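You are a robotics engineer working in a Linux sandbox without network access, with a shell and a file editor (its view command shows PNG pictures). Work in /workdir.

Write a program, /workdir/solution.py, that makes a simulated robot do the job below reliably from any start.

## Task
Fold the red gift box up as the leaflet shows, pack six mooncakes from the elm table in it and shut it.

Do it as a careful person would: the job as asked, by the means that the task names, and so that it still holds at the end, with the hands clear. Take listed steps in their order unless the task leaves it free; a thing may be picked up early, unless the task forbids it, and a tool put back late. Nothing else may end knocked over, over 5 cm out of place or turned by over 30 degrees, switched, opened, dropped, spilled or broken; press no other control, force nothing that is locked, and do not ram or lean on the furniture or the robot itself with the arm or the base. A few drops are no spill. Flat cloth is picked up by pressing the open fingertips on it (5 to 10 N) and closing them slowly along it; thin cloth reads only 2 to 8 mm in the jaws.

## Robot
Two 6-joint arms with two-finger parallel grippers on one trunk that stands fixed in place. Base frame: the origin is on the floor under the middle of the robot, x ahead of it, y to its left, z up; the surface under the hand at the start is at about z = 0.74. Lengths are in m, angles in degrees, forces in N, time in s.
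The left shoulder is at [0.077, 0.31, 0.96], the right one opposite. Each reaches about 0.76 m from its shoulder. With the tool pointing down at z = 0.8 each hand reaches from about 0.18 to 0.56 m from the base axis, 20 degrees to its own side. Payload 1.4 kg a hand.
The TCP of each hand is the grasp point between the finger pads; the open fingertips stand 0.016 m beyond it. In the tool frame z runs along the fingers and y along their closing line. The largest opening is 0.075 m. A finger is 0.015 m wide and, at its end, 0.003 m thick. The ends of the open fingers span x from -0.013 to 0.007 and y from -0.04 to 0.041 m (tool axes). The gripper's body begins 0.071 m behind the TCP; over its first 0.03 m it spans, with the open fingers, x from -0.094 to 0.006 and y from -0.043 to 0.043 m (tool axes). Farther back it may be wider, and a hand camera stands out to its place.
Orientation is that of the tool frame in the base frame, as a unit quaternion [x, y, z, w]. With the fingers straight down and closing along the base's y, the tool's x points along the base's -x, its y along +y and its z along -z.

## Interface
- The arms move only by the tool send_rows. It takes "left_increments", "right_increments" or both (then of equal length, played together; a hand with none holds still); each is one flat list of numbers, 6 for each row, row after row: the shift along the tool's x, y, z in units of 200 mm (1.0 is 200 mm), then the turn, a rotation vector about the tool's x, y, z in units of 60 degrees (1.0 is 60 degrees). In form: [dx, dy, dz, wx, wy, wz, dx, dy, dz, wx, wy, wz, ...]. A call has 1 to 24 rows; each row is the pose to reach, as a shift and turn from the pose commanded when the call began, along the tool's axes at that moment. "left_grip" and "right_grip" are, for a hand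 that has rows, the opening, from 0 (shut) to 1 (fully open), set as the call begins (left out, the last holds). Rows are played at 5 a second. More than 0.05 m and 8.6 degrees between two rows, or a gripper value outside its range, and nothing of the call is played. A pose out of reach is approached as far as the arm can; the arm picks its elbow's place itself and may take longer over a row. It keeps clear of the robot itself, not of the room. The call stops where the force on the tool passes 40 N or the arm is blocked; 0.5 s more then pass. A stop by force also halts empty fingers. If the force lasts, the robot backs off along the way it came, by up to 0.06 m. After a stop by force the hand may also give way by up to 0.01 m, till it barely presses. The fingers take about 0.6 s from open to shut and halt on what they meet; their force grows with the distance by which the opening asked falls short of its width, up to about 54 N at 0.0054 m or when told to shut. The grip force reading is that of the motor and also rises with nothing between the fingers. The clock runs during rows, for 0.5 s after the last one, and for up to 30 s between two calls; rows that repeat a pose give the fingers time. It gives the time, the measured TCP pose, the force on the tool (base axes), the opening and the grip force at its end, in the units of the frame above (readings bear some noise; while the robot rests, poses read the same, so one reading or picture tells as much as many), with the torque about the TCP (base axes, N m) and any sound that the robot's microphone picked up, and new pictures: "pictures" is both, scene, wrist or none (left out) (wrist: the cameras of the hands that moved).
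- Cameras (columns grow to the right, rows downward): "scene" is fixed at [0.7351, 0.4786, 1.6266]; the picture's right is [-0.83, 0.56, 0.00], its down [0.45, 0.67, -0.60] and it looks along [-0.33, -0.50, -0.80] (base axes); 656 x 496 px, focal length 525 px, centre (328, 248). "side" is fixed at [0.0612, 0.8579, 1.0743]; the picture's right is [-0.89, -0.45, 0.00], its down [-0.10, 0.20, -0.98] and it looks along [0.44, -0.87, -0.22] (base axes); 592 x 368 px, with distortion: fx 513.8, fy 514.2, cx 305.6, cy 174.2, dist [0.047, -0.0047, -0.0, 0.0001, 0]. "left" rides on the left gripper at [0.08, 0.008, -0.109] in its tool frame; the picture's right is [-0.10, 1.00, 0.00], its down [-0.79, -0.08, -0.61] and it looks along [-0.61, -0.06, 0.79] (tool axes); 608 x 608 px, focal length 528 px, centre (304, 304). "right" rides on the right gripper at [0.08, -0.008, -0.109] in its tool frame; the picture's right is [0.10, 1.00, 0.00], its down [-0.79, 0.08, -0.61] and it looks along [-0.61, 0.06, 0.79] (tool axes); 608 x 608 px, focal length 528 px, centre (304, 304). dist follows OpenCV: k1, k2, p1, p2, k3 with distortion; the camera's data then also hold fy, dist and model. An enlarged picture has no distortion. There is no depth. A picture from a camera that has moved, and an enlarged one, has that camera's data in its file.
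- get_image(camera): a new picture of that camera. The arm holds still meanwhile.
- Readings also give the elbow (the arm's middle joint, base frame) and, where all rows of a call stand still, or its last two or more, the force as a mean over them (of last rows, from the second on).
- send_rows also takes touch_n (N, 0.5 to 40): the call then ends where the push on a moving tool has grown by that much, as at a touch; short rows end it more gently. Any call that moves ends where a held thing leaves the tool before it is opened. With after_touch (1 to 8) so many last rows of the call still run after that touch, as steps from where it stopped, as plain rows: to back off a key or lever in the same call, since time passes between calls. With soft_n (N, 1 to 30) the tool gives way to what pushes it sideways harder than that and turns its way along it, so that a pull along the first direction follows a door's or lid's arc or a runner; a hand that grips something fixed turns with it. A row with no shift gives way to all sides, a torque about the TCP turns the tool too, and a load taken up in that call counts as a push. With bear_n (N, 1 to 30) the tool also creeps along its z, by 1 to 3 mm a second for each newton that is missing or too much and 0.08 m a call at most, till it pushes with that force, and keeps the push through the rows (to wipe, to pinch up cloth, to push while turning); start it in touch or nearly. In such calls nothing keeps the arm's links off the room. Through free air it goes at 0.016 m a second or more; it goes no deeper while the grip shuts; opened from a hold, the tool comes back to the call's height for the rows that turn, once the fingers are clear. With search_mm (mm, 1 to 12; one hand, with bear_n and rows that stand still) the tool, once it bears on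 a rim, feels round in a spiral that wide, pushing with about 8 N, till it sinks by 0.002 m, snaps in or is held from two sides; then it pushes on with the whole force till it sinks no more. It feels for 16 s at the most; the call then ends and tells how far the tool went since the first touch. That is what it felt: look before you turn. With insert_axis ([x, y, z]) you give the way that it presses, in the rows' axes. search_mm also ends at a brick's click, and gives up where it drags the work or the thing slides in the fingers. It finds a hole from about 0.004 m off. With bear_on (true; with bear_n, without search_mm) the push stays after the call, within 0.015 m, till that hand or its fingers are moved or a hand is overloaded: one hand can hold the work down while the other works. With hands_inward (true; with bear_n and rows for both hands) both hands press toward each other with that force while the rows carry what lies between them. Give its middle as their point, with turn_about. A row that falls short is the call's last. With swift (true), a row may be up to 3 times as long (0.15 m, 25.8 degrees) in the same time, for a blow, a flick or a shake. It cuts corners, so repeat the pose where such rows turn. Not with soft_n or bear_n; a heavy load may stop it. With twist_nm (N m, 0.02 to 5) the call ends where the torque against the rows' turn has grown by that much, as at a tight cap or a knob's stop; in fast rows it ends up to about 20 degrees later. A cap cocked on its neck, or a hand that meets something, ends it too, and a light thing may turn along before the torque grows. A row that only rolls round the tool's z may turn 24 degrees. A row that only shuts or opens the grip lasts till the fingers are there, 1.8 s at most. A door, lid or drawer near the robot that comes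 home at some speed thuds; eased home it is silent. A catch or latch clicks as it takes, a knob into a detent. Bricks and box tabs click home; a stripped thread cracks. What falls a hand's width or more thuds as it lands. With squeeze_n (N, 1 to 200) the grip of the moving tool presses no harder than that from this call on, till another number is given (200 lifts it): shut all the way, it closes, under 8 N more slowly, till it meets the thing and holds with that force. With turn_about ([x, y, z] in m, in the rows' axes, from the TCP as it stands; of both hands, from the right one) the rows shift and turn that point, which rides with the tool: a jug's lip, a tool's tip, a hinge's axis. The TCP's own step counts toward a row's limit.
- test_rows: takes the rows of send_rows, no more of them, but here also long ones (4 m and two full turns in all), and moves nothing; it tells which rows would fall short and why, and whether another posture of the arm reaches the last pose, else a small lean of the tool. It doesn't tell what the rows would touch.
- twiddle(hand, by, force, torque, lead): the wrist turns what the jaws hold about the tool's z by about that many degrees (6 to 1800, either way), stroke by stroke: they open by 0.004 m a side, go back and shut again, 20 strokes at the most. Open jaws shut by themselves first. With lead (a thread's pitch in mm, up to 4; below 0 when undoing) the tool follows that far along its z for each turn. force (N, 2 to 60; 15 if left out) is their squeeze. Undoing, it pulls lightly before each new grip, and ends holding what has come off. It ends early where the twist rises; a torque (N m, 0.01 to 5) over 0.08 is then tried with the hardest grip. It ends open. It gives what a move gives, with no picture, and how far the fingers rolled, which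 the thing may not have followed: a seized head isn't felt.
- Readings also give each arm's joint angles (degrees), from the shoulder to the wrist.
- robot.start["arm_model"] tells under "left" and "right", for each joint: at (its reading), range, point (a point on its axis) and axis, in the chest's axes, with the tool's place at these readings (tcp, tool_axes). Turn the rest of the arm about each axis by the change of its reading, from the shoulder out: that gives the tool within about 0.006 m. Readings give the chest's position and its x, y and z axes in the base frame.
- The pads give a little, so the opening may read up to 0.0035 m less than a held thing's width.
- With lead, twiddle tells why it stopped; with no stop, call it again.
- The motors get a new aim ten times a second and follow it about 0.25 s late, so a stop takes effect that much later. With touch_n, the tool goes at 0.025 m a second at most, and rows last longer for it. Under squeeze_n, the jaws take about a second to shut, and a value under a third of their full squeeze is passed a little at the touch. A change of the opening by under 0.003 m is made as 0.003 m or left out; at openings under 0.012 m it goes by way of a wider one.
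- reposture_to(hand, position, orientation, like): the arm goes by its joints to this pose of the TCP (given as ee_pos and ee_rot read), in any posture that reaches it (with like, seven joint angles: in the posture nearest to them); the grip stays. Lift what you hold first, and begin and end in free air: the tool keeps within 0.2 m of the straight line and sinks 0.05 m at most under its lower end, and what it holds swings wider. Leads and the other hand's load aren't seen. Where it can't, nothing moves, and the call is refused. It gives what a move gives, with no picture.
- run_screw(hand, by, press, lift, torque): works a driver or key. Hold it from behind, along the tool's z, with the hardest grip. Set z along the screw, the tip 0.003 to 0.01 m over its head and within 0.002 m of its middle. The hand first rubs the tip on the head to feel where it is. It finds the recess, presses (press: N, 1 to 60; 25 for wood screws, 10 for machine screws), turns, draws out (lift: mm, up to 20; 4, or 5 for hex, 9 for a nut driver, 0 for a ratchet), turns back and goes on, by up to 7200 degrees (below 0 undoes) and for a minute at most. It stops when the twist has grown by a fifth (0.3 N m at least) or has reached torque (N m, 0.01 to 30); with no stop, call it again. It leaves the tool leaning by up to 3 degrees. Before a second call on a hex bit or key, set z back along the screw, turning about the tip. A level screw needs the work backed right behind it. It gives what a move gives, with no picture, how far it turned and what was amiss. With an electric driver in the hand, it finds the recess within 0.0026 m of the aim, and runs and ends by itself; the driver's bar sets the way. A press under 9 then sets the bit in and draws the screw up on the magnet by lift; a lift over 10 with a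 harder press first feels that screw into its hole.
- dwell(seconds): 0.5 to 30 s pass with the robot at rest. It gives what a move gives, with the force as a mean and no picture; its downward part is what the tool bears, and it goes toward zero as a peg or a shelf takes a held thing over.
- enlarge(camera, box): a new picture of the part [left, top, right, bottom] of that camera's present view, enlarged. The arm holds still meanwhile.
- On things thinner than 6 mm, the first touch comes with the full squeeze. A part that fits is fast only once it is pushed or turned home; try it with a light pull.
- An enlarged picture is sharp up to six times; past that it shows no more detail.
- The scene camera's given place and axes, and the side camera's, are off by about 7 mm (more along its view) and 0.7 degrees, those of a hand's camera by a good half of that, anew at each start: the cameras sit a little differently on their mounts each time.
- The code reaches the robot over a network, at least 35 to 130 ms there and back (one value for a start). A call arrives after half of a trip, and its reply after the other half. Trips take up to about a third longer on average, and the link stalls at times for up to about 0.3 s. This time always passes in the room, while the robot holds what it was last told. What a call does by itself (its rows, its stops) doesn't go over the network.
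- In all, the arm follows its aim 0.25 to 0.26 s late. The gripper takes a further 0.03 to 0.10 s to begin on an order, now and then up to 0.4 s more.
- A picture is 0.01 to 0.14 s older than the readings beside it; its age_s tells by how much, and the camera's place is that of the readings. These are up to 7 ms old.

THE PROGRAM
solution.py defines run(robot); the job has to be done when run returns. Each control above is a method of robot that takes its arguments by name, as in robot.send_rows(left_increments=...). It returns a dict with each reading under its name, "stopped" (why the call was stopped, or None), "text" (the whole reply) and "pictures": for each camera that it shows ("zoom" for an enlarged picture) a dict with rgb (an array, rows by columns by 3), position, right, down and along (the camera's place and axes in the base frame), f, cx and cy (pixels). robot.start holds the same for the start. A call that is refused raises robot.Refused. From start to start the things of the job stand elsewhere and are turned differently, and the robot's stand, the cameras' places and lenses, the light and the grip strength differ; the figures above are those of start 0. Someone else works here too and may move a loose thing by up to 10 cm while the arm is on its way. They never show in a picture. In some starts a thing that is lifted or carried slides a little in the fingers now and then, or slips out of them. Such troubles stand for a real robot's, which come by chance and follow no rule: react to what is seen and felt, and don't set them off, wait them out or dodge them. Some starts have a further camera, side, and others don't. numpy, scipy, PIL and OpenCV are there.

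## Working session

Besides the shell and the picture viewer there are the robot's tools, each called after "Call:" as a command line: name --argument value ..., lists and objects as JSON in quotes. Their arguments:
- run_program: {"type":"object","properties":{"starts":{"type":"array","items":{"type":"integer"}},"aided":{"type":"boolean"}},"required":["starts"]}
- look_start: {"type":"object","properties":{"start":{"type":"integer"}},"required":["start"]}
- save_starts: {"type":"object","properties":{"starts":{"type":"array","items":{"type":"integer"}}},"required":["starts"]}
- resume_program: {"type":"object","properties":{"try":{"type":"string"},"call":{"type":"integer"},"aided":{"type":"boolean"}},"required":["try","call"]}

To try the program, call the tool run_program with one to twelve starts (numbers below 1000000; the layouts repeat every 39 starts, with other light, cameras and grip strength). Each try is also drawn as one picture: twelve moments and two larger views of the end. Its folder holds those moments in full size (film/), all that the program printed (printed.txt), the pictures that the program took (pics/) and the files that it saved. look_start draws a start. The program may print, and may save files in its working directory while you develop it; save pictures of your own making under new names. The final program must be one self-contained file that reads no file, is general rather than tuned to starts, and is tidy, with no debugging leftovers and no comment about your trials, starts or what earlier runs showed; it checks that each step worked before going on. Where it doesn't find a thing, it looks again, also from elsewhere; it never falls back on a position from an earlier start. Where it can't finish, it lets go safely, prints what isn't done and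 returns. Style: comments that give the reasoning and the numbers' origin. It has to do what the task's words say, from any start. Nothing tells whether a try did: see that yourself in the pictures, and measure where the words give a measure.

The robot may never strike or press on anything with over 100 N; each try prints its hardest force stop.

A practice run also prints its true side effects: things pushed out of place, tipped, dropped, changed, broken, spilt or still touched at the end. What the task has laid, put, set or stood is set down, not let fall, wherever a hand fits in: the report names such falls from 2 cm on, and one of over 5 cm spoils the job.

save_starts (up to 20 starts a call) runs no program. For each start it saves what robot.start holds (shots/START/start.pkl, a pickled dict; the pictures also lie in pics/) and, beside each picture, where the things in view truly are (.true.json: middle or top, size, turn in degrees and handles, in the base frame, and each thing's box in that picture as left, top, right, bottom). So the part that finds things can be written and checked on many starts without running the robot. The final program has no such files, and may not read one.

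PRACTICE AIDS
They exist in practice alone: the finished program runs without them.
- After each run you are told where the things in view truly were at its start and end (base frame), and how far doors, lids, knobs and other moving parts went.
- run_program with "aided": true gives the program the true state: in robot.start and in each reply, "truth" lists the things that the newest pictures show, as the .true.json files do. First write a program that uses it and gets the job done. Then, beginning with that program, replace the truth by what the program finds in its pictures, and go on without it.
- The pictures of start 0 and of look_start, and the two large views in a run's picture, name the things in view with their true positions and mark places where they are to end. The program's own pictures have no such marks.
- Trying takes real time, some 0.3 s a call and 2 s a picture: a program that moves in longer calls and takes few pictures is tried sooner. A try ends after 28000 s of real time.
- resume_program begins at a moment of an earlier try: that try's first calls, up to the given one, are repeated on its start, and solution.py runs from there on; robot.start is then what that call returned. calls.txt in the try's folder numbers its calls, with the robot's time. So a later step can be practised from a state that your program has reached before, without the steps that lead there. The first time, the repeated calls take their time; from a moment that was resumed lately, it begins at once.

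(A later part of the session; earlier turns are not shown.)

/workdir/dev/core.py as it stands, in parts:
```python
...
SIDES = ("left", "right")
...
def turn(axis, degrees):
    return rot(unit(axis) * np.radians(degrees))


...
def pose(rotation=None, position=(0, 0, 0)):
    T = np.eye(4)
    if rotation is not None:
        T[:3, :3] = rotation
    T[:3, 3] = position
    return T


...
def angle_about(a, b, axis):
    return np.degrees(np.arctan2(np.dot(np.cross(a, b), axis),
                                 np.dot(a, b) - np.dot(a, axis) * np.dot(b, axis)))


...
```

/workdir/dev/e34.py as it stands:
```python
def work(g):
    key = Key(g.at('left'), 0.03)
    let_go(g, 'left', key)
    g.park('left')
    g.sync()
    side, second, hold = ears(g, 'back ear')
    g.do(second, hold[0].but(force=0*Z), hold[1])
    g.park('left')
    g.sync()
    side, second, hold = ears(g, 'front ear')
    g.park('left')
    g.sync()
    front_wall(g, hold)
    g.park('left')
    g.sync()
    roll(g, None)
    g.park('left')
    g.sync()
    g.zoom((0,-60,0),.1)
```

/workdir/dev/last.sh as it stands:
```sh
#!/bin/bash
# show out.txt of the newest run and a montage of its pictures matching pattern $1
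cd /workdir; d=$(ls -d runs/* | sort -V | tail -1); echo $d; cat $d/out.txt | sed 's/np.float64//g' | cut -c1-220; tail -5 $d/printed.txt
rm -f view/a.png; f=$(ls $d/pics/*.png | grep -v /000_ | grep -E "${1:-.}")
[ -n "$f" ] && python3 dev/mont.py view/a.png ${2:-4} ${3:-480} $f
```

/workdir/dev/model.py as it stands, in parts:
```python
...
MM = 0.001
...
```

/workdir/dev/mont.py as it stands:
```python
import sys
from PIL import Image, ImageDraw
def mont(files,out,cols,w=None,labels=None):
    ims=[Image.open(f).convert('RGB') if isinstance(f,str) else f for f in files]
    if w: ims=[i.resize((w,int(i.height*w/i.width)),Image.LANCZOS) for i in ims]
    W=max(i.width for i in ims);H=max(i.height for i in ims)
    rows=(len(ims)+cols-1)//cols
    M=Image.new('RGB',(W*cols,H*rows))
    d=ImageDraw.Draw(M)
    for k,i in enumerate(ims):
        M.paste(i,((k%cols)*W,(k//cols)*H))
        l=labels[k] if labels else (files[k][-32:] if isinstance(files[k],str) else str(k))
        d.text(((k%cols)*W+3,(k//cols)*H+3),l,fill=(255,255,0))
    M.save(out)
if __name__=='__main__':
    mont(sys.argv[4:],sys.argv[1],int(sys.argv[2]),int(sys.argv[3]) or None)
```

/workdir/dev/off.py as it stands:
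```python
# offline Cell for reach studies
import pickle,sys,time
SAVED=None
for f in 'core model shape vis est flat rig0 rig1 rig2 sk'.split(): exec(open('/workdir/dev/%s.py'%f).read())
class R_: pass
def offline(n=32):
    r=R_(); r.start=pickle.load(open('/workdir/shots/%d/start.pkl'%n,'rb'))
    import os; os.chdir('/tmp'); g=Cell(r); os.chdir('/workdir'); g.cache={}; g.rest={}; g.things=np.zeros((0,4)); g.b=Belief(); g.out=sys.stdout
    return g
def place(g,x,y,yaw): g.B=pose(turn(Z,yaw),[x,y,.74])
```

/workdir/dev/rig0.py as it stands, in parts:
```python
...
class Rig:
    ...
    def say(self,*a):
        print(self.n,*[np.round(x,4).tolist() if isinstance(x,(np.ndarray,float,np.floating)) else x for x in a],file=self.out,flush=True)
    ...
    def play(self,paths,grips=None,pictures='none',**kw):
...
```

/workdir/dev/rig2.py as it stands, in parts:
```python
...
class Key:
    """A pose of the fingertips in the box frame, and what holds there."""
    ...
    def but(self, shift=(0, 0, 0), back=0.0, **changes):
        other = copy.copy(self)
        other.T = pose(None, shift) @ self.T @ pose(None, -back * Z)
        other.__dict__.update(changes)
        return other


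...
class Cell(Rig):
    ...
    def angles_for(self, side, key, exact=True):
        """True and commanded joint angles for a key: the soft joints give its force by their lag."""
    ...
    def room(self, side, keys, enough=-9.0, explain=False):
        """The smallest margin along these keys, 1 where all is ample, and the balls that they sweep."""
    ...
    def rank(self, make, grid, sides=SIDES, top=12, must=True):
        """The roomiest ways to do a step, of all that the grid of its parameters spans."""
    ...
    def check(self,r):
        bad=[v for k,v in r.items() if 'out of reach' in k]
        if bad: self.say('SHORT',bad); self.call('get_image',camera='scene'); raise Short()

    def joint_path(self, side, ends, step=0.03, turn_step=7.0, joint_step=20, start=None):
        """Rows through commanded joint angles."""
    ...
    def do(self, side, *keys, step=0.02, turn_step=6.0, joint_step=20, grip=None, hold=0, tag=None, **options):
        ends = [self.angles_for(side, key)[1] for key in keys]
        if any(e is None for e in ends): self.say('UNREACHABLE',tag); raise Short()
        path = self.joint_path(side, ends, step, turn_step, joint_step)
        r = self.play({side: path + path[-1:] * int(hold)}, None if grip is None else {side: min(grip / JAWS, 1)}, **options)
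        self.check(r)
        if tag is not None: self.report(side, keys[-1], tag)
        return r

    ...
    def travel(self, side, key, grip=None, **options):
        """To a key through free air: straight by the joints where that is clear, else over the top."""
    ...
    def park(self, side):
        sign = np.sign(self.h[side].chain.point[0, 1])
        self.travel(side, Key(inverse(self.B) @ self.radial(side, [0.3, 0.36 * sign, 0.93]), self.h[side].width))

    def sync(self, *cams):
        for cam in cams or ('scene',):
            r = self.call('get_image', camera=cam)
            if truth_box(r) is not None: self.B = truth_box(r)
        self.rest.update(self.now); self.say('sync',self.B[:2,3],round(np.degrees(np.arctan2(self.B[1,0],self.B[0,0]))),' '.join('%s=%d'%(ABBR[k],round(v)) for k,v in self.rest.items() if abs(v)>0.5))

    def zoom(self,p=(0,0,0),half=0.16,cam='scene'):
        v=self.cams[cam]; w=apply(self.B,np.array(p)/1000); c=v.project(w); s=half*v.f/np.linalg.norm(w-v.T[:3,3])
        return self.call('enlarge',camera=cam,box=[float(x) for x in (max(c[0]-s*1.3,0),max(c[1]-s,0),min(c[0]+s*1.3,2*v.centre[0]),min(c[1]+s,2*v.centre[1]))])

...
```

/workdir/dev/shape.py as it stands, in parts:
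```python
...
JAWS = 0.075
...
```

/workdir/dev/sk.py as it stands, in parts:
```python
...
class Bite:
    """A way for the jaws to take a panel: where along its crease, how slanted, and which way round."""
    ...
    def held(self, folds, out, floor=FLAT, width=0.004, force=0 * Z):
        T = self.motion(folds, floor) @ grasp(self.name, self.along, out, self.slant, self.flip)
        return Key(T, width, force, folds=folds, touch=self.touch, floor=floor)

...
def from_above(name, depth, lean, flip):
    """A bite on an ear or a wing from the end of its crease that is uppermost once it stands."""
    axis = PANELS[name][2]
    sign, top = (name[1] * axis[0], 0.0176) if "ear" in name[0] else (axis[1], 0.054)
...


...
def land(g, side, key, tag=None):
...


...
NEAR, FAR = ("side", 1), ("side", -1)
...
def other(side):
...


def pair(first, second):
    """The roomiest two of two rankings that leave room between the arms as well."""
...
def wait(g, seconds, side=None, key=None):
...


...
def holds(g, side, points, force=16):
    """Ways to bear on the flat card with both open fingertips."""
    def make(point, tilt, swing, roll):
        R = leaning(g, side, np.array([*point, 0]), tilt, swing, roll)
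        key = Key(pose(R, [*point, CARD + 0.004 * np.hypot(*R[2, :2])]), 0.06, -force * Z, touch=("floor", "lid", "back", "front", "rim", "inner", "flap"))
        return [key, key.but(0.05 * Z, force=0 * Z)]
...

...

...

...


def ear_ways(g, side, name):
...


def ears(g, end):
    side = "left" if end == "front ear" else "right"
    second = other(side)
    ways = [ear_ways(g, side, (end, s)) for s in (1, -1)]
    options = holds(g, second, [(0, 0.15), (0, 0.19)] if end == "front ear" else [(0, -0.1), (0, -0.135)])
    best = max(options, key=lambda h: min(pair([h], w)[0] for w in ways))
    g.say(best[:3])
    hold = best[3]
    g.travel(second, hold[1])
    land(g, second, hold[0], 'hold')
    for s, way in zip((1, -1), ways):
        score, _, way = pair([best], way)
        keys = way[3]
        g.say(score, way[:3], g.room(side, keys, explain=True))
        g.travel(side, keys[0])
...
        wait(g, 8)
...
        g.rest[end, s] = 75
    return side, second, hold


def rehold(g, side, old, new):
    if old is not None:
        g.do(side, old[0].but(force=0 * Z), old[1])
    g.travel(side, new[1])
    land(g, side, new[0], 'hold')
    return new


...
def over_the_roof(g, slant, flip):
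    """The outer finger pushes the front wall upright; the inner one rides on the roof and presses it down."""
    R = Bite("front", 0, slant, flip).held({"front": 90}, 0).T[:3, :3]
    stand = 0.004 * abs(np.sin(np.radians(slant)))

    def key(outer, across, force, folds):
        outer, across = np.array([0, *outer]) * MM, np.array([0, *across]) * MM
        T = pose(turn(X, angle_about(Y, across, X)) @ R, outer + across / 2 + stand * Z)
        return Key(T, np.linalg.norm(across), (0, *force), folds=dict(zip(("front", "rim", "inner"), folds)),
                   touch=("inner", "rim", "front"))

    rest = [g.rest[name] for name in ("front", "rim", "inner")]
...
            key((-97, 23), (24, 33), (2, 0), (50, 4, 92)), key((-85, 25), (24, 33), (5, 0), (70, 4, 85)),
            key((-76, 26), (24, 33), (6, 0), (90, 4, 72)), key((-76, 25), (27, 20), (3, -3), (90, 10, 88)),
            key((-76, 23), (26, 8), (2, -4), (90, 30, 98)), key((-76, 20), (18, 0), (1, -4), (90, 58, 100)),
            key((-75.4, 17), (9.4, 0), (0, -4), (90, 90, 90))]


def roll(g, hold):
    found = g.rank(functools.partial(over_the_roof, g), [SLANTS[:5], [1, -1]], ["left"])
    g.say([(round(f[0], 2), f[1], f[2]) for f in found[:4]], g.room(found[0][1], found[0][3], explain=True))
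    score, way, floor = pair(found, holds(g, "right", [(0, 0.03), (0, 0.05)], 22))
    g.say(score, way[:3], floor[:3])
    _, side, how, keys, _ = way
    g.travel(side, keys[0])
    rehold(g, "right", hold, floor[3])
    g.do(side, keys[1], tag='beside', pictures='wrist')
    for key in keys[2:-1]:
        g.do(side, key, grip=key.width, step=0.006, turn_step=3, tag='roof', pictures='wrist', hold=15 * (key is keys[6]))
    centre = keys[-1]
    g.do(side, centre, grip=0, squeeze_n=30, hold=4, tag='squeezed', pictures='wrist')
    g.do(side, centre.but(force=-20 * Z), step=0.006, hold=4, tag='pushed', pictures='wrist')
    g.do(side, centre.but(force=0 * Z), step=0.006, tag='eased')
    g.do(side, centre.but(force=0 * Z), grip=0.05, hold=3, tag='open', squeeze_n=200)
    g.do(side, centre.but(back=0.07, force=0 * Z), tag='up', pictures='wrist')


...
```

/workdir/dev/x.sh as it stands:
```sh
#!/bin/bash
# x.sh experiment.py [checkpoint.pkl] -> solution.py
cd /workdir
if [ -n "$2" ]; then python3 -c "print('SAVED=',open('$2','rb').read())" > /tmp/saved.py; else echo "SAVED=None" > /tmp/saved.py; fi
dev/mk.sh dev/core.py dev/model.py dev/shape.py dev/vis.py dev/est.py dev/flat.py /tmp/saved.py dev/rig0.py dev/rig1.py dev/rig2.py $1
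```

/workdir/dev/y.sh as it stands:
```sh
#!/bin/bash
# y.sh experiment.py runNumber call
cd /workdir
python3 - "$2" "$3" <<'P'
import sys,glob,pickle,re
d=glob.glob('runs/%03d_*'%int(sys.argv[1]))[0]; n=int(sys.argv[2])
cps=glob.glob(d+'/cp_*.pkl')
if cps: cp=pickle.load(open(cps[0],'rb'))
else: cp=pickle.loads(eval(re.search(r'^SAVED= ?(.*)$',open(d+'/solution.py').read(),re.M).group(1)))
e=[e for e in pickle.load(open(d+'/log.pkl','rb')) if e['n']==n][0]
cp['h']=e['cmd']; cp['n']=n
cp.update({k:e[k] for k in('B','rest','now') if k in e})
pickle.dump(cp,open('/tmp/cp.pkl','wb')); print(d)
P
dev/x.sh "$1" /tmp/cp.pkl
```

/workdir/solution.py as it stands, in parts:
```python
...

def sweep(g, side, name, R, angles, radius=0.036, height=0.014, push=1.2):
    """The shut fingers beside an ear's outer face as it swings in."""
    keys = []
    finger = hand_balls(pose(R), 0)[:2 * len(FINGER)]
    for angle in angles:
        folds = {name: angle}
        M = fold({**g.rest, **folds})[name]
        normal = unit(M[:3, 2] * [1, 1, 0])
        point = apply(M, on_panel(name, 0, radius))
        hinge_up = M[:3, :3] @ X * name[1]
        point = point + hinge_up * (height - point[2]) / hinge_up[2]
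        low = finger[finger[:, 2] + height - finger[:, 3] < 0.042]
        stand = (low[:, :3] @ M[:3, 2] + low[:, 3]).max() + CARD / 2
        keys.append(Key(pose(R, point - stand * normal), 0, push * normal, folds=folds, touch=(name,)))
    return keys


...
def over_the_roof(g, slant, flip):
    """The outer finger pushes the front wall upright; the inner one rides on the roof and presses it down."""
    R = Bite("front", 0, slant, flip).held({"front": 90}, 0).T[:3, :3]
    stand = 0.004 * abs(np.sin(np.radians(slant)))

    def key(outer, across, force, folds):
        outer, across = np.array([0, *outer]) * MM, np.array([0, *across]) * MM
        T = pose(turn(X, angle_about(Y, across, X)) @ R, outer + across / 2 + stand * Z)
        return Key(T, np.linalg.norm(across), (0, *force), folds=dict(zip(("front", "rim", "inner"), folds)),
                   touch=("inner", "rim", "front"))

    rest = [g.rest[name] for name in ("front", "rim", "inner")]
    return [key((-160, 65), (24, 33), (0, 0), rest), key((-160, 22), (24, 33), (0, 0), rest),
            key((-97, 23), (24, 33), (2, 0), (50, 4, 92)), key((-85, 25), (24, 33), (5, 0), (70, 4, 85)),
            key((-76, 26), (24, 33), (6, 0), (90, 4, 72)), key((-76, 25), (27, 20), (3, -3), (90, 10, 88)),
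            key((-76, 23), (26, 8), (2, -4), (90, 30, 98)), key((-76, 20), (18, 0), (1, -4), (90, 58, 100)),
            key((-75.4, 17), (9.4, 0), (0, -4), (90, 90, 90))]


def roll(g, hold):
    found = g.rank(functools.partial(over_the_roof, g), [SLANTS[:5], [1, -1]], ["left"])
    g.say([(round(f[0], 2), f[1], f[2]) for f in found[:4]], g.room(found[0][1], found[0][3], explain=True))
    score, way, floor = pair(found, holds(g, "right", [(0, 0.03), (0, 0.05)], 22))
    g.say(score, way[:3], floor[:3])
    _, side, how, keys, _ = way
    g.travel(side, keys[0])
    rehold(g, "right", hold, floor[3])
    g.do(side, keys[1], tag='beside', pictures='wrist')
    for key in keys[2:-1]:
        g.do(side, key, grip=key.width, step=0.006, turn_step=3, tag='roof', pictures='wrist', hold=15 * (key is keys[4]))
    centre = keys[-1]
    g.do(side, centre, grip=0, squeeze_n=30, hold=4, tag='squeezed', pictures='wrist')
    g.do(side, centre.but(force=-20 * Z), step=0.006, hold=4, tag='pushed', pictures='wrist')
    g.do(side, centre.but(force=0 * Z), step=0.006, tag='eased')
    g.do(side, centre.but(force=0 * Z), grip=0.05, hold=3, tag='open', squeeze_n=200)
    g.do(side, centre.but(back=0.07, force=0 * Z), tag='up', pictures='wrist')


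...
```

```bash
cd /workdir
python3 - <<'P'
s=open('/workdir/dev/sk.py').read()
a=s.index('def sweep('); b=s.index('def rehold')
s=s[:a]+'''def ear_keys(g, name, lean, flip, out=0.024):
    """Down over the standing ear, round its crease with it, part of the way back, and up."""
    bite = from_above(name, 0.018, lean, flip)
    start = g.rest.get(name, 0)

    def at(angle, width=0.004):
        return bite.held({("side", name[1]): 86, name: angle}, out, width=width)

    return [at(start, 0.028).but(back=0.045), at(start, 0.028), at(40), at(85), at(130), at(78), at(78, 0.022), at(78, 0.022).but(back=0.045)]


def ear_ways(g, side, name):
    return g.rank(functools.partial(ear_keys, g, name), [[0, 12, 24, 36, -12], [1, -1]], [side], must=False)


def ears(g, end):
    side = "left" if end == "front ear" else "right"
    second = other(side)
    ways = [ear_ways(g, side, (end, s)) for s in (1, -1)]
    options = holds(g, second, [(0, 0.15), (0, 0.19)] if end == "front ear" else [(0, -0.1), (0, -0.135)])
    best = max(options, key=lambda h: min(pair([h], w)[0] for w in ways))
    g.say(best[:3])
    hold = best[3]
    g.travel(second, hold[1])
    land(g, second, hold[0], 'hold')
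    for s, way in zip((1, -1), ways):
        score, _, way = pair([best], way)
        keys = way[3]
        g.say(score, way[:3], g.room(side, keys, explain=True))
        g.travel(side, keys[0])
        g.do(side, keys[1], hold=1)
        g.do(side, keys[1], grip=0, hold=2, tag='pinch')
        g.do(side, *keys[2:5], step=0.012, turn_step=8, tag='turned')
        wait(g, 8)
        g.do(side, keys[5], turn_step=8)
        g.do(side, keys[6], grip=keys[6].width, hold=2)
        g.do(side, keys[7], tag='off', pictures='wrist')
        g.rest[end, s] = 75
    return side, second, hold


'''+s[b:]
s=s.replace('''    return [key((-160, 65), (24, 33), (0, 0), rest), key((-160, 22), (24, 33), (0, 0), rest),
            key((-97, 23), (24, 33), (2, 0), (50, 4, 92)),''','''    return [key((-162, 65), (24, 33), (0, 0), rest), key((-162, 11), (24, 33), (0, 0), rest),
            key((-140, 11), (24, 33), (0, 0), rest), key((-120, 19), (24, 33), (1, 0), (36, 4, 82)),
            key((-97, 23), (24, 33), (2, 0), (50, 4, 92)),''')
s=s.replace("hold=15 * (key is keys[4])","hold=15 * (key is keys[6])")
open('/workdir/dev/sk.py','w').write(s)
P
cat > /tmp/r3.py <<'E'
exec(open('/workdir/dev/off.py').read())
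g=offline(); g.rest={NEAR:86,FAR:86}
for yaw in (165,180,195):
    for x in (.37,.40,.43):
        place(g,x,0,yaw); out=[]
        for end,side in (('front ear','left'),('back ear','right')):
            for s in (1,-1):
                f=ear_ways(g,side,(end,s))
                out.append('%.2f%s'%(f[0][0],f[0][2]) if f else '-')
        print(yaw,x,out)
E
time python3 /tmp/r3.py
```

```text
165 0.37 ['1.10[12, -1]', '1.15[36, -1]', '-', '1.20[12, 1]']
165 0.4 ['1.13[12, -1]', '0.45[36, -1]', '-', '1.20[12, 1]']
165 0.43 ['1.16[12, -1]', '-', '-', '1.18[36, 1]']
180 0.37 ['-0.08[24, -1]', '1.20[12, -1]', '-0.09[24, 1]', '1.20[12, 1]']
180 0.4 ['0.19[24, -1]', '1.20[24, -1]', '0.18[24, 1]', '1.20[24, 1]']
180 0.43 ['0.20[24, -1]', '1.18[36, -1]', '0.19[24, 1]', '1.18[36, 1]']
195 0.37 ['-', '1.20[12, -1]', '1.11[12, 1]', '1.15[36, 1]']
195 0.4 ['-', '1.20[12, -1]', '1.13[12, 1]', '0.45[36, 1]']
195 0.43 ['-', '1.18[36, -1]', '1.16[12, 1]', '-']
real	0m8.456s
user	0m7.324s
sys	0m0.328s
```

```bash
cd /workdir; cat > /tmp/r3.py <<'E'
exec(open('/workdir/dev/off.py').read())
g=offline(); g.rest={NEAR:86,FAR:86}
for yaw,x,y in ((180,.40,0),(195,.40,0),(180,.40,.06),(180,.40,-.06),(188,.42,.05)):
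    place(g,x,y,yaw)
    for side in SIDES:
        for flip in (1,-1):
            keys=ear_keys(g,('front ear',1),12,flip)
            qs=[g.angles_for(side,k)[0] for k in (keys[1],keys[4])]
            print(yaw,x,y,side,flip,g.room(side,keys,explain=True),[None if q is None else q.round().astype(int).tolist() for q in qs])
E
python3 /tmp/r3.py | sed 's/np.float64//'
```

```text
180 0.4 0 left 1 ((-4.99), ('joints', 4)) [[43, 23, 127, 19, 84, -47], [45, 32, 111, 46, 92, -175]]
180 0.4 0 left -1 ((-0.3), ('joints', 1)) [[28, 19, 140, 12, 81, 119], [44, 49, 83, 56, 92, 4]]
180 0.4 0 right 1 ((-4.72), ('joints', 2)) [[60, 53, 74, 62, 99, 151], [56, 45, 87, 44, 81, -84]]
180 0.4 0 right -1 (-9.0, 'reach') [None, [44, 47, 87, 44, 81, 84]]
195 0.4 0 left 1 ((-3.39), ('joints', 4)) [[49, 24, 125, 18, 88, -26], [49, 34, 108, 47, 89, -156]]
195 0.4 0 left -1 ((-2.5), ('joints', 1)) [[40, 16, 145, 8, 86, 145], [44, 51, 81, 58, 89, 20]]
195 0.4 0 right 1 ((-4.89), ('joints', 2)) [[60, 44, 90, 52, 101, 136], [55, 40, 96, 43, 81, -100]]
195 0.4 0 right -1 ((0.35), ('joints', 7)) [[67, 61, 62, 64, 100, -37], [44, 47, 87, 46, 81, 68]]
180 0.4 0.06 left 1 ((-5.18), ('joints', 4)) [[33, 17, 136, 17, 82, -56], [37, 25, 122, 41, 93, 177]]
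180 0.4 0.06 left -1 ((0.73), ('joints', 1)) [[16, 15, 145, 13, 80, 106], [37, 42, 97, 50, 93, -2]]
180 0.4 0.06 right 1 ((-4.42), ('joints', 2)) [[63, 69, 42, 78, 99, 154], [60, 57, 66, 53, 82, -80]]
180 0.4 0.06 right -1 (-9.0, 'reach') [None, [49, 57, 69, 52, 81, 89]]
180 0.4 -0.06 left 1 ((-4.47), ('joints', 4)) [[50, 30, 116, 23, 85, -40], [51, 40, 97, 52, 91, -169]]
180 0.4 -0.06 left -1 ((-1.16), ('joints', 1)) [[39, 23, 132, 14, 83, 129], [49, 59, 64, 66, 91, 9]]
180 0.4 -0.06 right 1 ((-5.09), ('joints', 2)) [[55, 42, 93, 52, 100, 146], [51, 37, 103, 38, 81, -89]]
180 0.4 -0.06 right -1 ((0.92), ('joints', 0)) [[61, 60, 63, 65, 99, -28], [38, 40, 100, 39, 81, 78]]
188 0.42 0.05 left 1 ((-4.83), ('joints', 4)) [[37, 20, 131, 17, 84, -45], [39, 30, 115, 44, 91, -173]]
188 0.42 0.05 left -1 ((-0.43), ('joints', 1)) [[22, 16, 144, 11, 82, 120], [37, 46, 89, 54, 92, 6]]
188 0.42 0.05 right 1 ((-5.27), ('joints', 2)) [[61, 61, 57, 69, 100, 144], [57, 54, 72, 52, 81, -91]]
188 0.42 0.05 right -1 (-9.0, 'reach') [None, [47, 58, 66, 55, 81, 78]]
```

```bash
cd /workdir; python3 - <<'P'
s=open('/workdir/dev/sk.py').read()
a=s.index('def ear_keys('); b=s.index('def ears')
s=s[:a]+'''def ear_keys(g, name, lean, flip, first, out=0.024):
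    """Down over the standing ear, round its crease with it, part of the way back, and up."""
    bite = from_above(name, 0.018, lean, flip)
    skew = np.tan(np.radians(first - g.rest.get(name, 0)))

    def at(angle, width=0.004):
        return bite.held({("side", name[1]): 86, name: angle}, out, width=width)

    start = at(first, 0.028 + 0.03 * abs(skew))
    start = start.but(-flip * start.T[:3, 1] * (out + 0.004) * skew, folds={})
    return [start.but(back=0.045), start, at(first), at(85), at(130), at(78), at(78, 0.022), at(78, 0.022).but(back=0.045)]


def ear_ways(g, side, name):
    found = g.rank(functools.partial(ear_keys, g, name), [[0, 12, 24, 36], [1, -1], [0, 18, 34]], [side], top=24, must=False)
    return sorted([(min(f[0], 1) - f[2][2] / 200 - f[2][0] / 400, *f[1:]) for f in found], key=lambda f: -f[0])


'''+s[b:]
s=s.replace('''        g.do(side, keys[1], grip=0, hold=2, tag='pinch')
        g.do(side, *keys[2:5], step=0.012, turn_step=8, tag='turned')''','''        g.do(side, keys[2], grip=0, step=0.006, hold=2, tag='pinch')
        g.do(side, *keys[3:5], step=0.012, turn_step=8, tag='turned')''')
open('/workdir/dev/sk.py','w').write(s)
P
cat > /tmp/r3.py <<'E'
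exec(open('/workdir/dev/off.py').read())
g=offline(); g.rest={NEAR:86,FAR:86}
for yaw,x,y in ((180,.40,0),(195,.40,0),(188,.42,.05)):
        place(g,x,y,yaw); out=[]
        for end,side in (('front ear','left'),('back ear','right')):
            for s in (1,-1):
                f=ear_ways(g,side,(end,s))
                out.append('%.2f%s'%(f[0][0],f[0][2]) if f else '-')
        print(yaw,x,out)
E
python3 /tmp/r3.py; sed -i 's/; *$//' dev/e34.py; dev/y.sh "dev/sk.py dev/e35.py" 63 60 2>/dev/null; python3 - <<'P'
s=open('/workdir/dev/e34.py').read()
a=s.index("    key = Key"); b=s.index("    side, second, hold = ears(g, 'back ear')")
open('/workdir/dev/e35.py','w').write(s[:a]+s[b:])
P
dev/y.sh "dev/sk.py dev/e35.py" 63 60
```

```text
180 0.4 ['0.88[12, -1, 18]', '0.97[12, -1, 0]', '0.88[12, 1, 18]', '0.97[12, 1, 0]']
195 0.4 ['0.74[12, -1, 34]', '1.00[0, -1, 0]', '1.00[0, 1, 0]', '0.85[24, 1, 18]']
188 0.42 ['0.88[12, -1, 18]', '0.97[12, -1, 0]', '0.91[0, 1, 18]', '0.82[36, 1, 18]']
runs/063_start32
runs/063_start32
```

Call:
resume_program --try "063_start32" --call 60 --aided true

```text
start 32: the program ran to its end; ended at 382 s after 85 calls; force stops 0; side effects: none; picture: runs/064_start32/film.png
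truly, at the start (base frame, m): red gift box middle [0.422, 0.037, 0.741], turned -179.0 degrees; mooncake middle [0.487, -0.297, 0.753], turned -10.0 degrees; red gift box inside top [0.422, 0.035, 0.743], turned -179.0 degrees; mooncake middle [0.638, -0.2, 0.753], turned 44.0 degrees; mooncake middle [0.501, 0.286, 0.753], turned -73.0 degrees; mooncake middle [0.642, 0.145, 0.753], turned 20.0 degrees; mooncake middle [0.407, -0.313, 0.753], turned -39.0 degrees; mooncake middle [0.353, 0.274, 0.753], turned -104.0 degrees; red gift box right lid wing middle [0.317, -0.152, 0.741], turned to 0.0 degrees (shut 90.0, open 0.0); red gift box right back ear middle [0.306, -0.059, 0.741], turned to 0.0 degrees (shut 90.0, open 0.0); red gift box lid middle [0.425, -0.147, 0.741], turned to 0.0 degrees (shut 90.0, open 0.0); red gift box back wall middle [0.423, -0.058, 0.741], turned to -0.0 degrees (shut 90.0, open 0.0); red gift box right side middle [0.305, 0.035, 0.741], turned to 0.0 degrees (shut 90.0, open 0.0); red gift box lid flap middle [0.426, -0.233, 0.741], turned to 0.0 degrees (shut 90.0, open 0.0); green lead middle [0.393, 0.445, 0.742]; wide green plug middle [0.372, 0.559, 0.744], turned -107.0 degrees
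truly, at the end (base frame, m): red gift box middle [0.427, 0.037, 0.742], turned -171.0 degrees; mooncake middle [0.487, -0.297, 0.753], turned -10.0 degrees; red gift box inside top [0.427, 0.035, 0.743], turned -171.0 degrees; mooncake middle [0.646, -0.211, 0.753], turned 39.0 degrees; mooncake middle [0.501, 0.286, 0.753], turned -73.0 degrees; mooncake middle [0.642, 0.145, 0.753], turned 20.0 degrees; mooncake middle [0.407, -0.313, 0.753], turned -39.0 degrees; mooncake middle [0.353, 0.274, 0.753], turned -104.0 degrees; red gift box back wall middle [0.442, -0.057, 0.742], turned to -0.0 degrees (shut 90.0, open 0.0); red gift box left back ear middle [0.543, -0.04, 0.761], turned to -9.7 degrees (shut 90.0, open 0.0); red gift box left side middle [0.525, 0.052, 0.762], turned to 82.7 degrees (shut 90.0, open 0.0); red gift box right back ear middle [0.344, -0.071, 0.762], turned to 2.0 degrees (shut 90.0, open 0.0); red gift box right side middle [0.329, 0.022, 0.762], turned to 82.7 degrees (shut 90.0, open 0.0); red gift box lid middle [0.456, -0.145, 0.741], turned to -0.0 degrees (shut 90.0, open 0.0); red gift box front wall middle [0.414, 0.123, 0.758], turned to 51.4 degrees (shut 90.0, open 0.0); red gift box left front ear middle [0.489, 0.122, 0.765], turned to 81.3 degrees (shut 90.0, open 0.0)
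truly, parts that move: red gift box right lid wing turns from 90 (shut) to 0 (open) degrees: 0 at the start, 0 to 0.1 on the way, 0.1 at the end; red gift box right back ear turns from 90 (shut) to 0 (open) degrees: 0 at the start, -4.6 to 3.7 on the way, 2 at the end; red gift box lid turns from 90 (shut) to 0 (open) degrees: 0 at the start, 0 to 0.8 on the way, -0 at the end; red gift box back wall turns from 90 (shut) to 0 (open) degrees: -0 at the start, -1 to 0.5 on the way, -0 at the end; red gift box right side turns from 90 (shut) to 0 (open) degrees: 0 at the start, 0 to 106.2 on the way, 82.7 at the end; red gift box lid flap turns from 90 (shut) to 0 (open) degrees: 0 at the start, 0 to 0.2 on the way, 0.2 at the end; red gift box left side turns from 90 (shut) to 0 (open) degrees: 90.9 at the start, 72.9 to 90.9 on the way, 82.7 at the end; red gift box left front ear turns from 90 (shut) to 0 (open) degrees: -12 at the start, -12 to 129.2 on the way, 81.3 at the end
```

```bash
cd /workdir; dev/last.sh "zoom" 2 600 | sed 's/ box .*(/ (/' | grep -v ' lift '
```

```text
runs/064_start32
60 ((1.140635399523589), 'left', [(0, -0.135), 30, -60, 0])
62 hold l err [0, -2, -1] F [0, 0, -16] w 60 0 (1, 0) lfe=-12 ls=87 rfe=-3 rs=85
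62 0.5793 (0.91, 'right', [0, 1, 18]) ((1.1), ('joints', 0))
65 pinch r err [-16, -8, 18] F [0, -2, -8] w 0 45 (0, 0) rbe=4 rfe=-3 rs=102
66 turned r err [1, 1, 2] F [0, 0, -1] w 0 46 (1, 0) lfe=-12 rbe=2 rfe=-3 rs=77
70 off r err [3, 3, -2] F [0, 0, 1] w 22 0 (1, 0) lfe=-12 rbe=2 rfe=-3 rs=76
70 0.389 ((0.4936503105363164), 'right', [24, 1, 18]) ((0.59), ('joints', 4))
73 pinch r err [-2, 2, 0] F [0, 0, 0] w 0 45 (1, 0) fw=-1 lbe=-10 llw=1 ls=73 rfe=-3
74 turned r err [-1, 3, 1] F [1, 0, 0] w 0 45 (1, 0) fw=-1 lbe=-10 lfe=-12 ls=73 rfe=-3
78 off r err [1, 1, -3] F [0, 0, 1] w 22 0 (1, 0) fw=-1 lbe=-10 lfe=-12 ls=73 rfe=-3
81 sync [0.422, 0.051] -172 rbe=2 rs=76 rfe=-3 fw=-1 lfe=-12 ls=73 llw=1 lbe=-10
81 ((0.8714117482960626), 'right', [(0, 0.19), 30, 60, 180])
83 hold r err [4, 1, -3] F [0, 0, -15] w 60 0 (1, 0) lbe=-10 llw=1 rbe=2 rs=76
83 0.8442 (0.88, 'left', [12, -1, 18]) ((1.02), ('joints', 1))
86 pinch l err [5, -3, 2] F [-1, 2, -4] w 2 60 (1, 0) rfe=18 rs=87
87 turned l err [2, 0, 1] F [-1, 0, -1] w 2 60 (1, 0) rfe=129 rs=86
91 off l err [2, -1, -1] F [0, 0, 1] w 22 0 (1, 0) rfe=76 rs=85
91 0.8714 (0.97, 'left', [12, -1, 0]) ((1.7), ('joints', 0))
94 pinch l err [3, -1, -1] F [0, 0, 0] w 2 60 (1, 0) bw=-1 ls=85 lid=1
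95 turned l err [2, -4, 0] F [0, 0, 0] w 2 60 (1, 0) lfe=129 ls=86
99 off l err [0, -3, -3] F [0, 0, 1] w 22 0 (1, 0) lfe=76 llw=1 ls=86
101 sync [0.421, 0.052] -172 rbe=2 rs=85 rfe=76 lfe=76 ls=86 llw=1 lbe=-10
101 [((1.12), 'left', [12, 0.018, 30, -1]), ((1.12), 'left', [20, 0.018, 30, -1]), ((1.11), 'left', [12, 0, 30, -1]), ((1.1), 'left', [20, 0, 30, -1])] ((1.22), ('joints', 2))
101 0.7186 ((0.7186280322235097), 'right', [(0, 0.04), 30, 60, 180])
105 hold r err [4, 3, -4] F [0, 0, -22] w 60 0 (0, 0) lbe=-10 lfe=76 ls=86 rbe=2 rs=85
107 landed l err [-3, 0, -1] F [0, 1, -5] w 70 0 (0, 0) lbe=-10 lfe=76 ls=86 rbe=2
108 touch l err [-2, 0, 0] F [0, 5, -4] w 70 2 (0, 0) lbe=-10 lfe=76 rbe=2 rfe=76
115 pinch l err [4, 1, -1] F [-1, 2, -2] w 2 60 (0, 0) fw=69 iw=4 lbe=-10 lfe=85 rbe=2 rfe=84 wt=5
116 low l err [5, 2, -1] F [-1, -1, -4] w 2 60 (0, 0) fw=41 iw=42 lbe=-10 lfe=76 rbe=2 rfe=76 wt=16
119 over l err [3, 2, -7] F [0, 0, -4] w 2 60 (12, 9) bw=-1 fw=11 iw=115 lfe=76 ls=81 rfe=76 rs=79 wt=13
121 eased l err [0, 1, -1] F [0, 0, 0] w 2 60 (7, 2) fw=22 iw=71 lfe=76 ls=81 rfe=76 rs=79 wt=5
125 sync [0.427, 0.046] -172 rbe=2 rs=79 rfe=76 fw=22 wt=5 iw=69 lfe=76 ls=81 llw=1 lbe=-10
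125 [((0.24), 'left', [0, -1]), ((0.1), 'left', [20, -1]), ((-0.26), 'left', [35, -1]), ((-0.66), 'left', [-20, -1])] ((0.22), ('things', 1))
125 0.2415 ((0.2415039387357203), 'left', [0, -1]) (1.2, 'right', [(0, 0.05), 30, 60, 0])
128 hold r err [4, 4, -2] F [0, 0, -22] w 60 0 (0, 0) fw=22 iw=69 lbe=-10 ls=81 rbe=2 rs=79 wt=5
129 beside l err [-2, -2, 1] F [0, 2, -1] w 41 0 (0, 0) fw=22 iw=69 lbe=-10 lfe=76 ls=81 rbe=2 wt=5
130 roof l err [1, -2, 0] F [0, 1, -1] w 41 0 (0, 0) fw=24 iw=69 lbe=-10 lfe=76 rbe=2 rfe=76 wt=5
131 roof l err [-1, -2, 0] F [0, 2, -1] w 41 0 (0, 0) fw=41 iw=80 lbe=-10 lfe=76 rbe=2 rfe=76 wt=6
132 roof l err [0, 0, 2] F [0, 2, -1] w 41 1 (0, 0) fw=50 iw=91 lbe=-10 lfe=78 rbe=2 rfe=78 wt=8
133 roof l err [0, -2, 2] F [0, 7, -1] w 41 2 (0, 0) fw=65 iw=84 lbe=-10 lfe=83 rbe=2 rfe=82 wt=7
134 roof l err [0, 1, 3] F [0, 6, -1] w 41 1 (0, 0) fw=90 iw=69 lbe=-10 lfe=90 rbe=2 rfe=90 wt=5
135 roof l err [0, 1, 1] F [0, 3, -3] w 34 1 (0, 0) fw=91 iw=91 lbe=-10 lfe=92 rbe=2 rfe=91 wt=8
136 STOPPED stopped in row 5 (left hand): the held thing left the tool; the commanded pose is now the measured one
136 roof l err [2, -2, 14] F [0, 0, 0] w 27 1 (0, 0) fw=83 iw=96 lbe=-10 lfe=88 rbe=2 rfe=88 wt=7
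137 STOPPED stopped in row 5 (left hand): the held thing left the tool; the commanded pose is now the measured one
137 roof l err [3, 3, 22] F [0, 0, 0] w 16 3 (0, 0) fw=88 iw=106 lbe=-10 lfe=89 ls=81 rfe=89 wt=8
138 squeezed l err [2, 8, 25] F [-1, 0, -14] w 9 27 (0, 0) fw=91 iw=115 lbe=-10 lfe=91 ls=82 rfe=91 wt=8
139 pushed l err [3, 6, 22] F [-1, 1, -29] w 9 25 (0, 0) fw=90 iw=118 lbe=-10 lfe=90 ls=82 rfe=90 wt=8
140 eased l err [1, 7, 26] F [-1, 1, -11] w 9 28 (0, 0) fw=90 iw=120 lbe=-10 lfe=90 ls=82 rfe=90 wt=7
141 open l err [-1, 7, 10] F [0, -1, -4] w 50 0 (0, 0) fw=90 iw=118 lbe=-10 lfe=90 ls=83 rfe=90 wt=12
142 up l err [1, 1, -8] F [0, 0, 3] w 50 0 (1, 0) fw=51 iw=70 lbe=-10 lfe=81 ls=83 rfe=81 wt=4
144 sync [0.427, 0.037] -171 rbe=2 rs=83 rfe=81 fw=51 wt=4 iw=70 lfe=81 ls=83 llw=1 lbe=-10
145 real 329 cpu 11
145 checkpoint end call 145
```

```bash
cd /workdir
python3 - <<'P'
s=open('/workdir/dev/rig2.py').read()
s=s.replace('''        path = self.joint_path(side, ends, step, turn_step, joint_step)
        r = self.play({side: path + path[-1:] * int(hold)}, None if grip is None else {side: min(grip / JAWS, 1)}, **options)
        self.check(r)
''','''        for _ in range(4):
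            path = self.joint_path(side, ends, step, turn_step, joint_step)
            r = self.play({side: path + path[-1:] * int(hold)}, None if grip is None else {side: min(grip / JAWS, 1)}, **options)
            if len(ends) > 1 or 'left the tool' not in (r['stopped'] or ''): break
        self.check(r)
''')
open('/workdir/dev/rig2.py','w').write(s)
P
cat > dev/e36.py <<'E'
def work(g):
    side='left'
    R = Bite("front", 0, 0, -1).held({"front": 90}, 0).T[:3, :3]
    def key(outer, across, force):
        outer, across = np.array([0, *outer]) * MM, np.array([0, *across]) * MM
        return Key(pose(turn(X, angle_about(Y, across, X)) @ R, outer + across / 2), np.linalg.norm(across), (0, *force))
    for k in (key((-76,25),(29,12),(2,-4)), key((-76,23),(29,4),(2,-8)), key((-76,19),(28,0),(1,-12)), key((-76,17),(24,0),(1,-12)), key((-76,16),(19,0),(1,-12)), key((-76,15),(14,0),(1,-12))):
        g.do(side,k,step=0.006,turn_step=3,hold=2,tag='down')
        g.do(side,k,grip=k.width,hold=2,tag='close',pictures='wrist')
    centre=key((-75.4,15),(9.4,0),(0,-10))
    g.do(side, centre, grip=0, squeeze_n=200, hold=4, tag='squeezed', pictures='wrist')
    g.do(side, centre.but(force=-22 * Z), step=0.006, hold=4, tag='pushed', pictures='wrist')
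    g.do(side, centre.but(force=0 * Z), step=0.006, tag='eased')
    g.do(side, centre.but(force=0 * Z), grip=0.05, hold=3, tag='open', squeeze_n=200)
    g.do(side, centre.but(back=0.07, force=0 * Z), tag='up', pictures='wrist')
    g.park('left')
    g.sync()
    g.zoom((0,-60,0),.1)
E
dev/y.sh "dev/sk.py dev/e36.py" 64 135
```

```text
runs/064_start32
```

Call:
resume_program --try "064_start32" --call 135 --aided true

```text
start 32: the program ran to its end; ended at 398 s after 21 calls; force stops 0; side effects: cake box is still touched; picture: runs/065_start32/film.png
truly, at the start (base frame, m): red gift box middle [0.422, 0.037, 0.741], turned -179.0 degrees; mooncake middle [0.487, -0.297, 0.753], turned -10.0 degrees; red gift box inside top [0.422, 0.035, 0.743], turned -179.0 degrees; mooncake middle [0.638, -0.2, 0.753], turned 44.0 degrees; mooncake middle [0.501, 0.286, 0.753], turned -73.0 degrees; mooncake middle [0.642, 0.145, 0.753], turned 20.0 degrees; mooncake middle [0.407, -0.313, 0.753], turned -39.0 degrees; mooncake middle [0.353, 0.274, 0.753], turned -104.0 degrees; red gift box right lid wing middle [0.317, -0.152, 0.741], turned to 0.0 degrees (shut 90.0, open 0.0); red gift box right back ear middle [0.306, -0.059, 0.741], turned to 0.0 degrees (shut 90.0, open 0.0); red gift box lid middle [0.425, -0.147, 0.741], turned to 0.0 degrees (shut 90.0, open 0.0); red gift box back wall middle [0.423, -0.058, 0.741], turned to -0.0 degrees (shut 90.0, open 0.0); red gift box right side middle [0.305, 0.035, 0.741], turned to 0.0 degrees (shut 90.0, open 0.0); red gift box lid flap middle [0.426, -0.233, 0.741], turned to 0.0 degrees (shut 90.0, open 0.0); green lead middle [0.393, 0.445, 0.742]; wide green plug middle [0.372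, 0.559, 0.744], turned -107.0 degrees
truly, at the end (base frame, m): red gift box middle [0.426, 0.046, 0.741], turned -172.0 degrees; mooncake middle [0.487, -0.297, 0.753], turned -10.0 degrees; red gift box inside top [0.426, 0.044, 0.743], turned -172.0 degrees; mooncake middle [0.646, -0.211, 0.753], turned 39.0 degrees; mooncake middle [0.501, 0.286, 0.753], turned -73.0 degrees; mooncake middle [0.642, 0.145, 0.753], turned 20.0 degrees; mooncake middle [0.407, -0.313, 0.753], turned -39.0 degrees; mooncake middle [0.353, 0.274, 0.753], turned -104.0 degrees; red gift box back wall middle [0.44, -0.048, 0.741], turned to 0.0 degrees (shut 90.0, open 0.0); red gift box left back ear middle [0.54, -0.033, 0.762], turned to -9.7 degrees (shut 90.0, open 0.0); red gift box right back ear middle [0.343, -0.061, 0.762], turned to 2.0 degrees (shut 90.0, open 0.0); red gift box left side middle [0.522, 0.06, 0.762], turned to 87.1 degrees (shut 90.0, open 0.0); red gift box right side middle [0.329, 0.032, 0.762], turned to 84.8 degrees (shut 90.0, open 0.0); red gift box lid middle [0.452, -0.137, 0.741], turned to -0.0 degrees (shut 90.0, open 0.0); red gift box inner wall middle [0.414, 0.126, 0.788], turned to 73.7 degrees (shut 90.0, open 0.0); red gift box front wall middle [0.413, 0.132, 0.758], turned to 52.0 degrees (shut 90.0, open 0.0)
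truly, parts that move: red gift box right lid wing turns from 90 (shut) to 0 (open) degrees: 0 at the start, 0 to 0.1 on the way, 0.1 at the end; red gift box right back ear turns from 90 (shut) to 0 (open) degrees: 0 at the start, -4.6 to 3.7 on the way, 2 at the end; red gift box lid turns from 90 (shut) to 0 (open) degrees: 0 at the start, 0 to 0.8 on the way, -0 at the end; red gift box back wall turns from 90 (shut) to 0 (open) degrees: -0 at the start, -1 to 0.5 on the way, 0 at the end; red gift box right side turns from 90 (shut) to 0 (open) degrees: 0 at the start, 0 to 106.2 on the way, 84.8 at the end; red gift box lid flap turns from 90 (shut) to 0 (open) degrees: 0 at the start, 0 to 0.2 on the way, 0.2 at the end; red gift box left side turns from 90 (shut) to 0 (open) degrees: 90.9 at the start, 72.9 to 90.9 on the way, 87.1 at the end; red gift box left front ear turns from 90 (shut) to 0 (open) degrees: -12 at the start, -12 to 129.2 on the way, 84.8 at the end
```

```bash
cd /workdir; dev/last.sh "left|zoom" 4 360 | sed 's/ box .*(/ (/; s/ lbe=-10//; s/ rbe=2//' | grep -v ' lift '
```

```text
runs/065_start32
136 down l err [0, 2, 4] F [0, 2, -5] w 33 0 (0, 0) fw=91 iw=97 lfe=91 rfe=91 wt=9
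137 close l err [0, 1, 3] F [0, 2, -5] w 31 5 (0, 0) fw=90 iw=102 lfe=90 rfe=90 wt=8
138 down l err [0, 1, 8] F [0, 2, -11] w 30 1 (0, 0) fw=91 iw=104 lfe=91 rfe=91 wt=12
139 close l err [0, 1, 8] F [0, 2, -11] w 30 1 (0, 0) fw=91 iw=104 lfe=91 rfe=91 wt=12
140 down l err [0, 2, 10] F [-1, 1, -16] w 31 2 (0, 0) fw=91 iw=108 lfe=91 rfe=91 wt=15
141 close l err [0, 1, 9] F [-1, 1, -16] w 29 10 (0, 0) fw=90 iw=113 lfe=90 rfe=90 wt=14
142 down l err [0, 3, 9] F [-1, 1, -16] w 28 4 (0, 0) fw=91 iw=114 lfe=91 rfe=91 wt=16
143 close l err [0, 1, 8] F [0, 2, -16] w 25 13 (0, 0) fw=90 iw=119 lfe=90 rfe=90 wt=17
144 down l err [0, 3, 9] F [-1, 1, -16] w 25 6 (0, 0) fw=90 iw=120 lfe=90 rfe=90 wt=18
145 close l err [0, 1, 7] F [0, 1, -15] w 20 10 (0, 0) fw=90 iw=124 lfe=90 rfe=90 wt=23
146 STOPPED stopped in row 3 (left hand): the held thing left the tool; the commanded pose is now the measured one
147 down l err [1, 1, -1] F [0, 1, -12] w 20 5 (0, 0) fw=90 iw=125 lfe=90 rfe=90 wt=33
148 close l err [1, -2, -4] F [0, 1, -10] w 13 21 (0, 0) fw=91 iw=125 lfe=90 rfe=90 wt=46
149 squeezed l err [0, -2, -4] F [0, 0, -8] w 8 55 (1, 0) fw=91 iw=122 lfe=90 rfe=90 wt=57
150 pushed l err [1, -3, -6] F [0, 0, -20] w 8 55 (1, 0) fw=91 iw=122 lfe=90 rfe=90 wt=58
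151 eased l err [0, -2, -3] F [0, 0, 1] w 8 55 (1, 0) fw=91 iw=121 lfe=90 rfe=90 wt=58
152 open l err [0, -1, -5] F [0, 0, 2] w 50 0 (1, 0) fw=61 iw=74 lfe=86 rfe=85 wt=31
153 up l err [0, -3, -6] F [0, 0, 3] w 50 0 (0, 0) fw=52 iw=74 lfe=85 rfe=83 wt=31
155 sync [0.426, 0.046] -172 rs=85 rfe=83 fw=52 wt=31 iw=74 lfe=85 ls=87 llw=1
156 real 101 cpu 2
156 checkpoint end call 156
```

```bash
cd /workdir
cat > dev/e37.py <<'E'
def work(g):
    side='left'
    R = Bite("front", 0, 0, -1).held({"front": 90}, 0).T[:3, :3]
    def key(z,f): return Key(pose(R,[0,-.0707,z*MM]),.009,(0,0,-f))
    for P in (22,14):
        g.do(side,key(18,0),grip=0,squeeze_n=P,hold=6,tag='loose',pictures='wrist')
        for f in (12,22,30):
            g.do(side,key(11,f),step=0.004,hold=5,tag='push %d %d'%(P,f),pictures='wrist')
    g.do(side,key(11,0),step=0.004,hold=5,tag='eased',pictures='wrist')
    g.do(side, key(11,0), grip=0.03, hold=3, tag='open', squeeze_n=200,pictures='wrist')
E
dev/y.sh "dev/sk.py dev/e37.py" 65 151
```

```text
runs/065_start32
```

Call:
resume_program --try "065_start32" --call 151 --aided true

```text
start 32: the program ran to its end; ended at 423 s after 11 calls; force stops 0; side effects: cake box is still touched; cake box inner is still touched; picture: runs/066_start32/film.png
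truly, at the start (base frame, m): red gift box middle [0.422, 0.037, 0.741], turned -179.0 degrees; mooncake middle [0.487, -0.297, 0.753], turned -10.0 degrees; red gift box inside top [0.422, 0.035, 0.743], turned -179.0 degrees; mooncake middle [0.638, -0.2, 0.753], turned 44.0 degrees; mooncake middle [0.501, 0.286, 0.753], turned -73.0 degrees; mooncake middle [0.642, 0.145, 0.753], turned 20.0 degrees; mooncake middle [0.407, -0.313, 0.753], turned -39.0 degrees; mooncake middle [0.353, 0.274, 0.753], turned -104.0 degrees; red gift box right lid wing middle [0.317, -0.152, 0.741], turned to 0.0 degrees (shut 90.0, open 0.0); red gift box right back ear middle [0.306, -0.059, 0.741], turned to 0.0 degrees (shut 90.0, open 0.0); red gift box lid middle [0.425, -0.147, 0.741], turned to 0.0 degrees (shut 90.0, open 0.0); red gift box back wall middle [0.423, -0.058, 0.741], turned to -0.0 degrees (shut 90.0, open 0.0); red gift box right side middle [0.305, 0.035, 0.741], turned to 0.0 degrees (shut 90.0, open 0.0); red gift box lid flap middle [0.426, -0.233, 0.741], turned to 0.0 degrees (shut 90.0, open 0.0); green lead middle [0.393, 0.445, 0.742]; wide green plug middle [0.372, 0.559, 0.744], turned -107.0 degrees
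truly, at the end (base frame, m): red gift box middle [0.426, 0.047, 0.741], turned -172.0 degrees; mooncake middle [0.487, -0.297, 0.753], turned -10.0 degrees; red gift box inside top [0.426, 0.045, 0.743], turned -172.0 degrees; mooncake middle [0.646, -0.211, 0.753], turned 39.0 degrees; mooncake middle [0.501, 0.286, 0.753], turned -73.0 degrees; mooncake middle [0.642, 0.145, 0.753], turned 20.0 degrees; mooncake middle [0.407, -0.313, 0.753], turned -39.0 degrees; mooncake middle [0.353, 0.274, 0.753], turned -104.0 degrees; red gift box front wall middle [0.415, 0.121, 0.762], turned to 87.9 degrees (shut 90.0, open 0.0); red gift box inner wall middle [0.417, 0.107, 0.769], turned to 106.0 degrees (shut 90.0, open 0.0); red gift box wall top middle [0.415, 0.119, 0.785], turned to 48.5 degrees (shut 90.0, open 0.0); red gift box back wall middle [0.44, -0.047, 0.742], turned to 0.0 degrees (shut 90.0, open 0.0); red gift box right front ear middle [0.345, 0.107, 0.763], turned to 89.3 degrees (shut 90.0, open 0.0); red gift box left back ear middle [0.54, -0.031, 0.762], turned to -9.7 degrees (shut 90.0, open 0.0); red gift box right back ear middle [0.344, -0.06, 0.762], turned to 2.0 degrees (shut 90.0, open 0.0); red gift box left side middle [0.522, 0.061, 0.762], turned to 87.5 degrees (shut 90.0, open 0.0)
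truly, parts that move: red gift box right lid wing turns from 90 (shut) to 0 (open) degrees: 0 at the start, 0 to 0 on the way, 0 at the end; red gift box right back ear turns from 90 (shut) to 0 (open) degrees: 0 at the start, 0 to 2 on the way, 2 at the end; red gift box lid turns from 90 (shut) to 0 (open) degrees: 0 at the start, 0 to 0 on the way, 0 at the end; red gift box back wall turns from 90 (shut) to 0 (open) degrees: -0 at the start, -0.1 to 0.8 on the way, 0 at the end; red gift box right side turns from 90 (shut) to 0 (open) degrees: 0 at the start, 0 to 0 on the way, 0 at the end; red gift box lid flap turns from 90 (shut) to 0 (open) degrees: 0 at the start, 0 to 0 on the way, 0 at the end; red gift box wall top turns from 90 (shut) to 0 (open) degrees: 7.6 at the start, 7.6 to 60.4 on the way, 48.5 at the end; red gift box inner wall turns from 90 (shut) to 0 (open) degrees: 91 at the start, 91 to 125.3 on the way, 106 at the end
```

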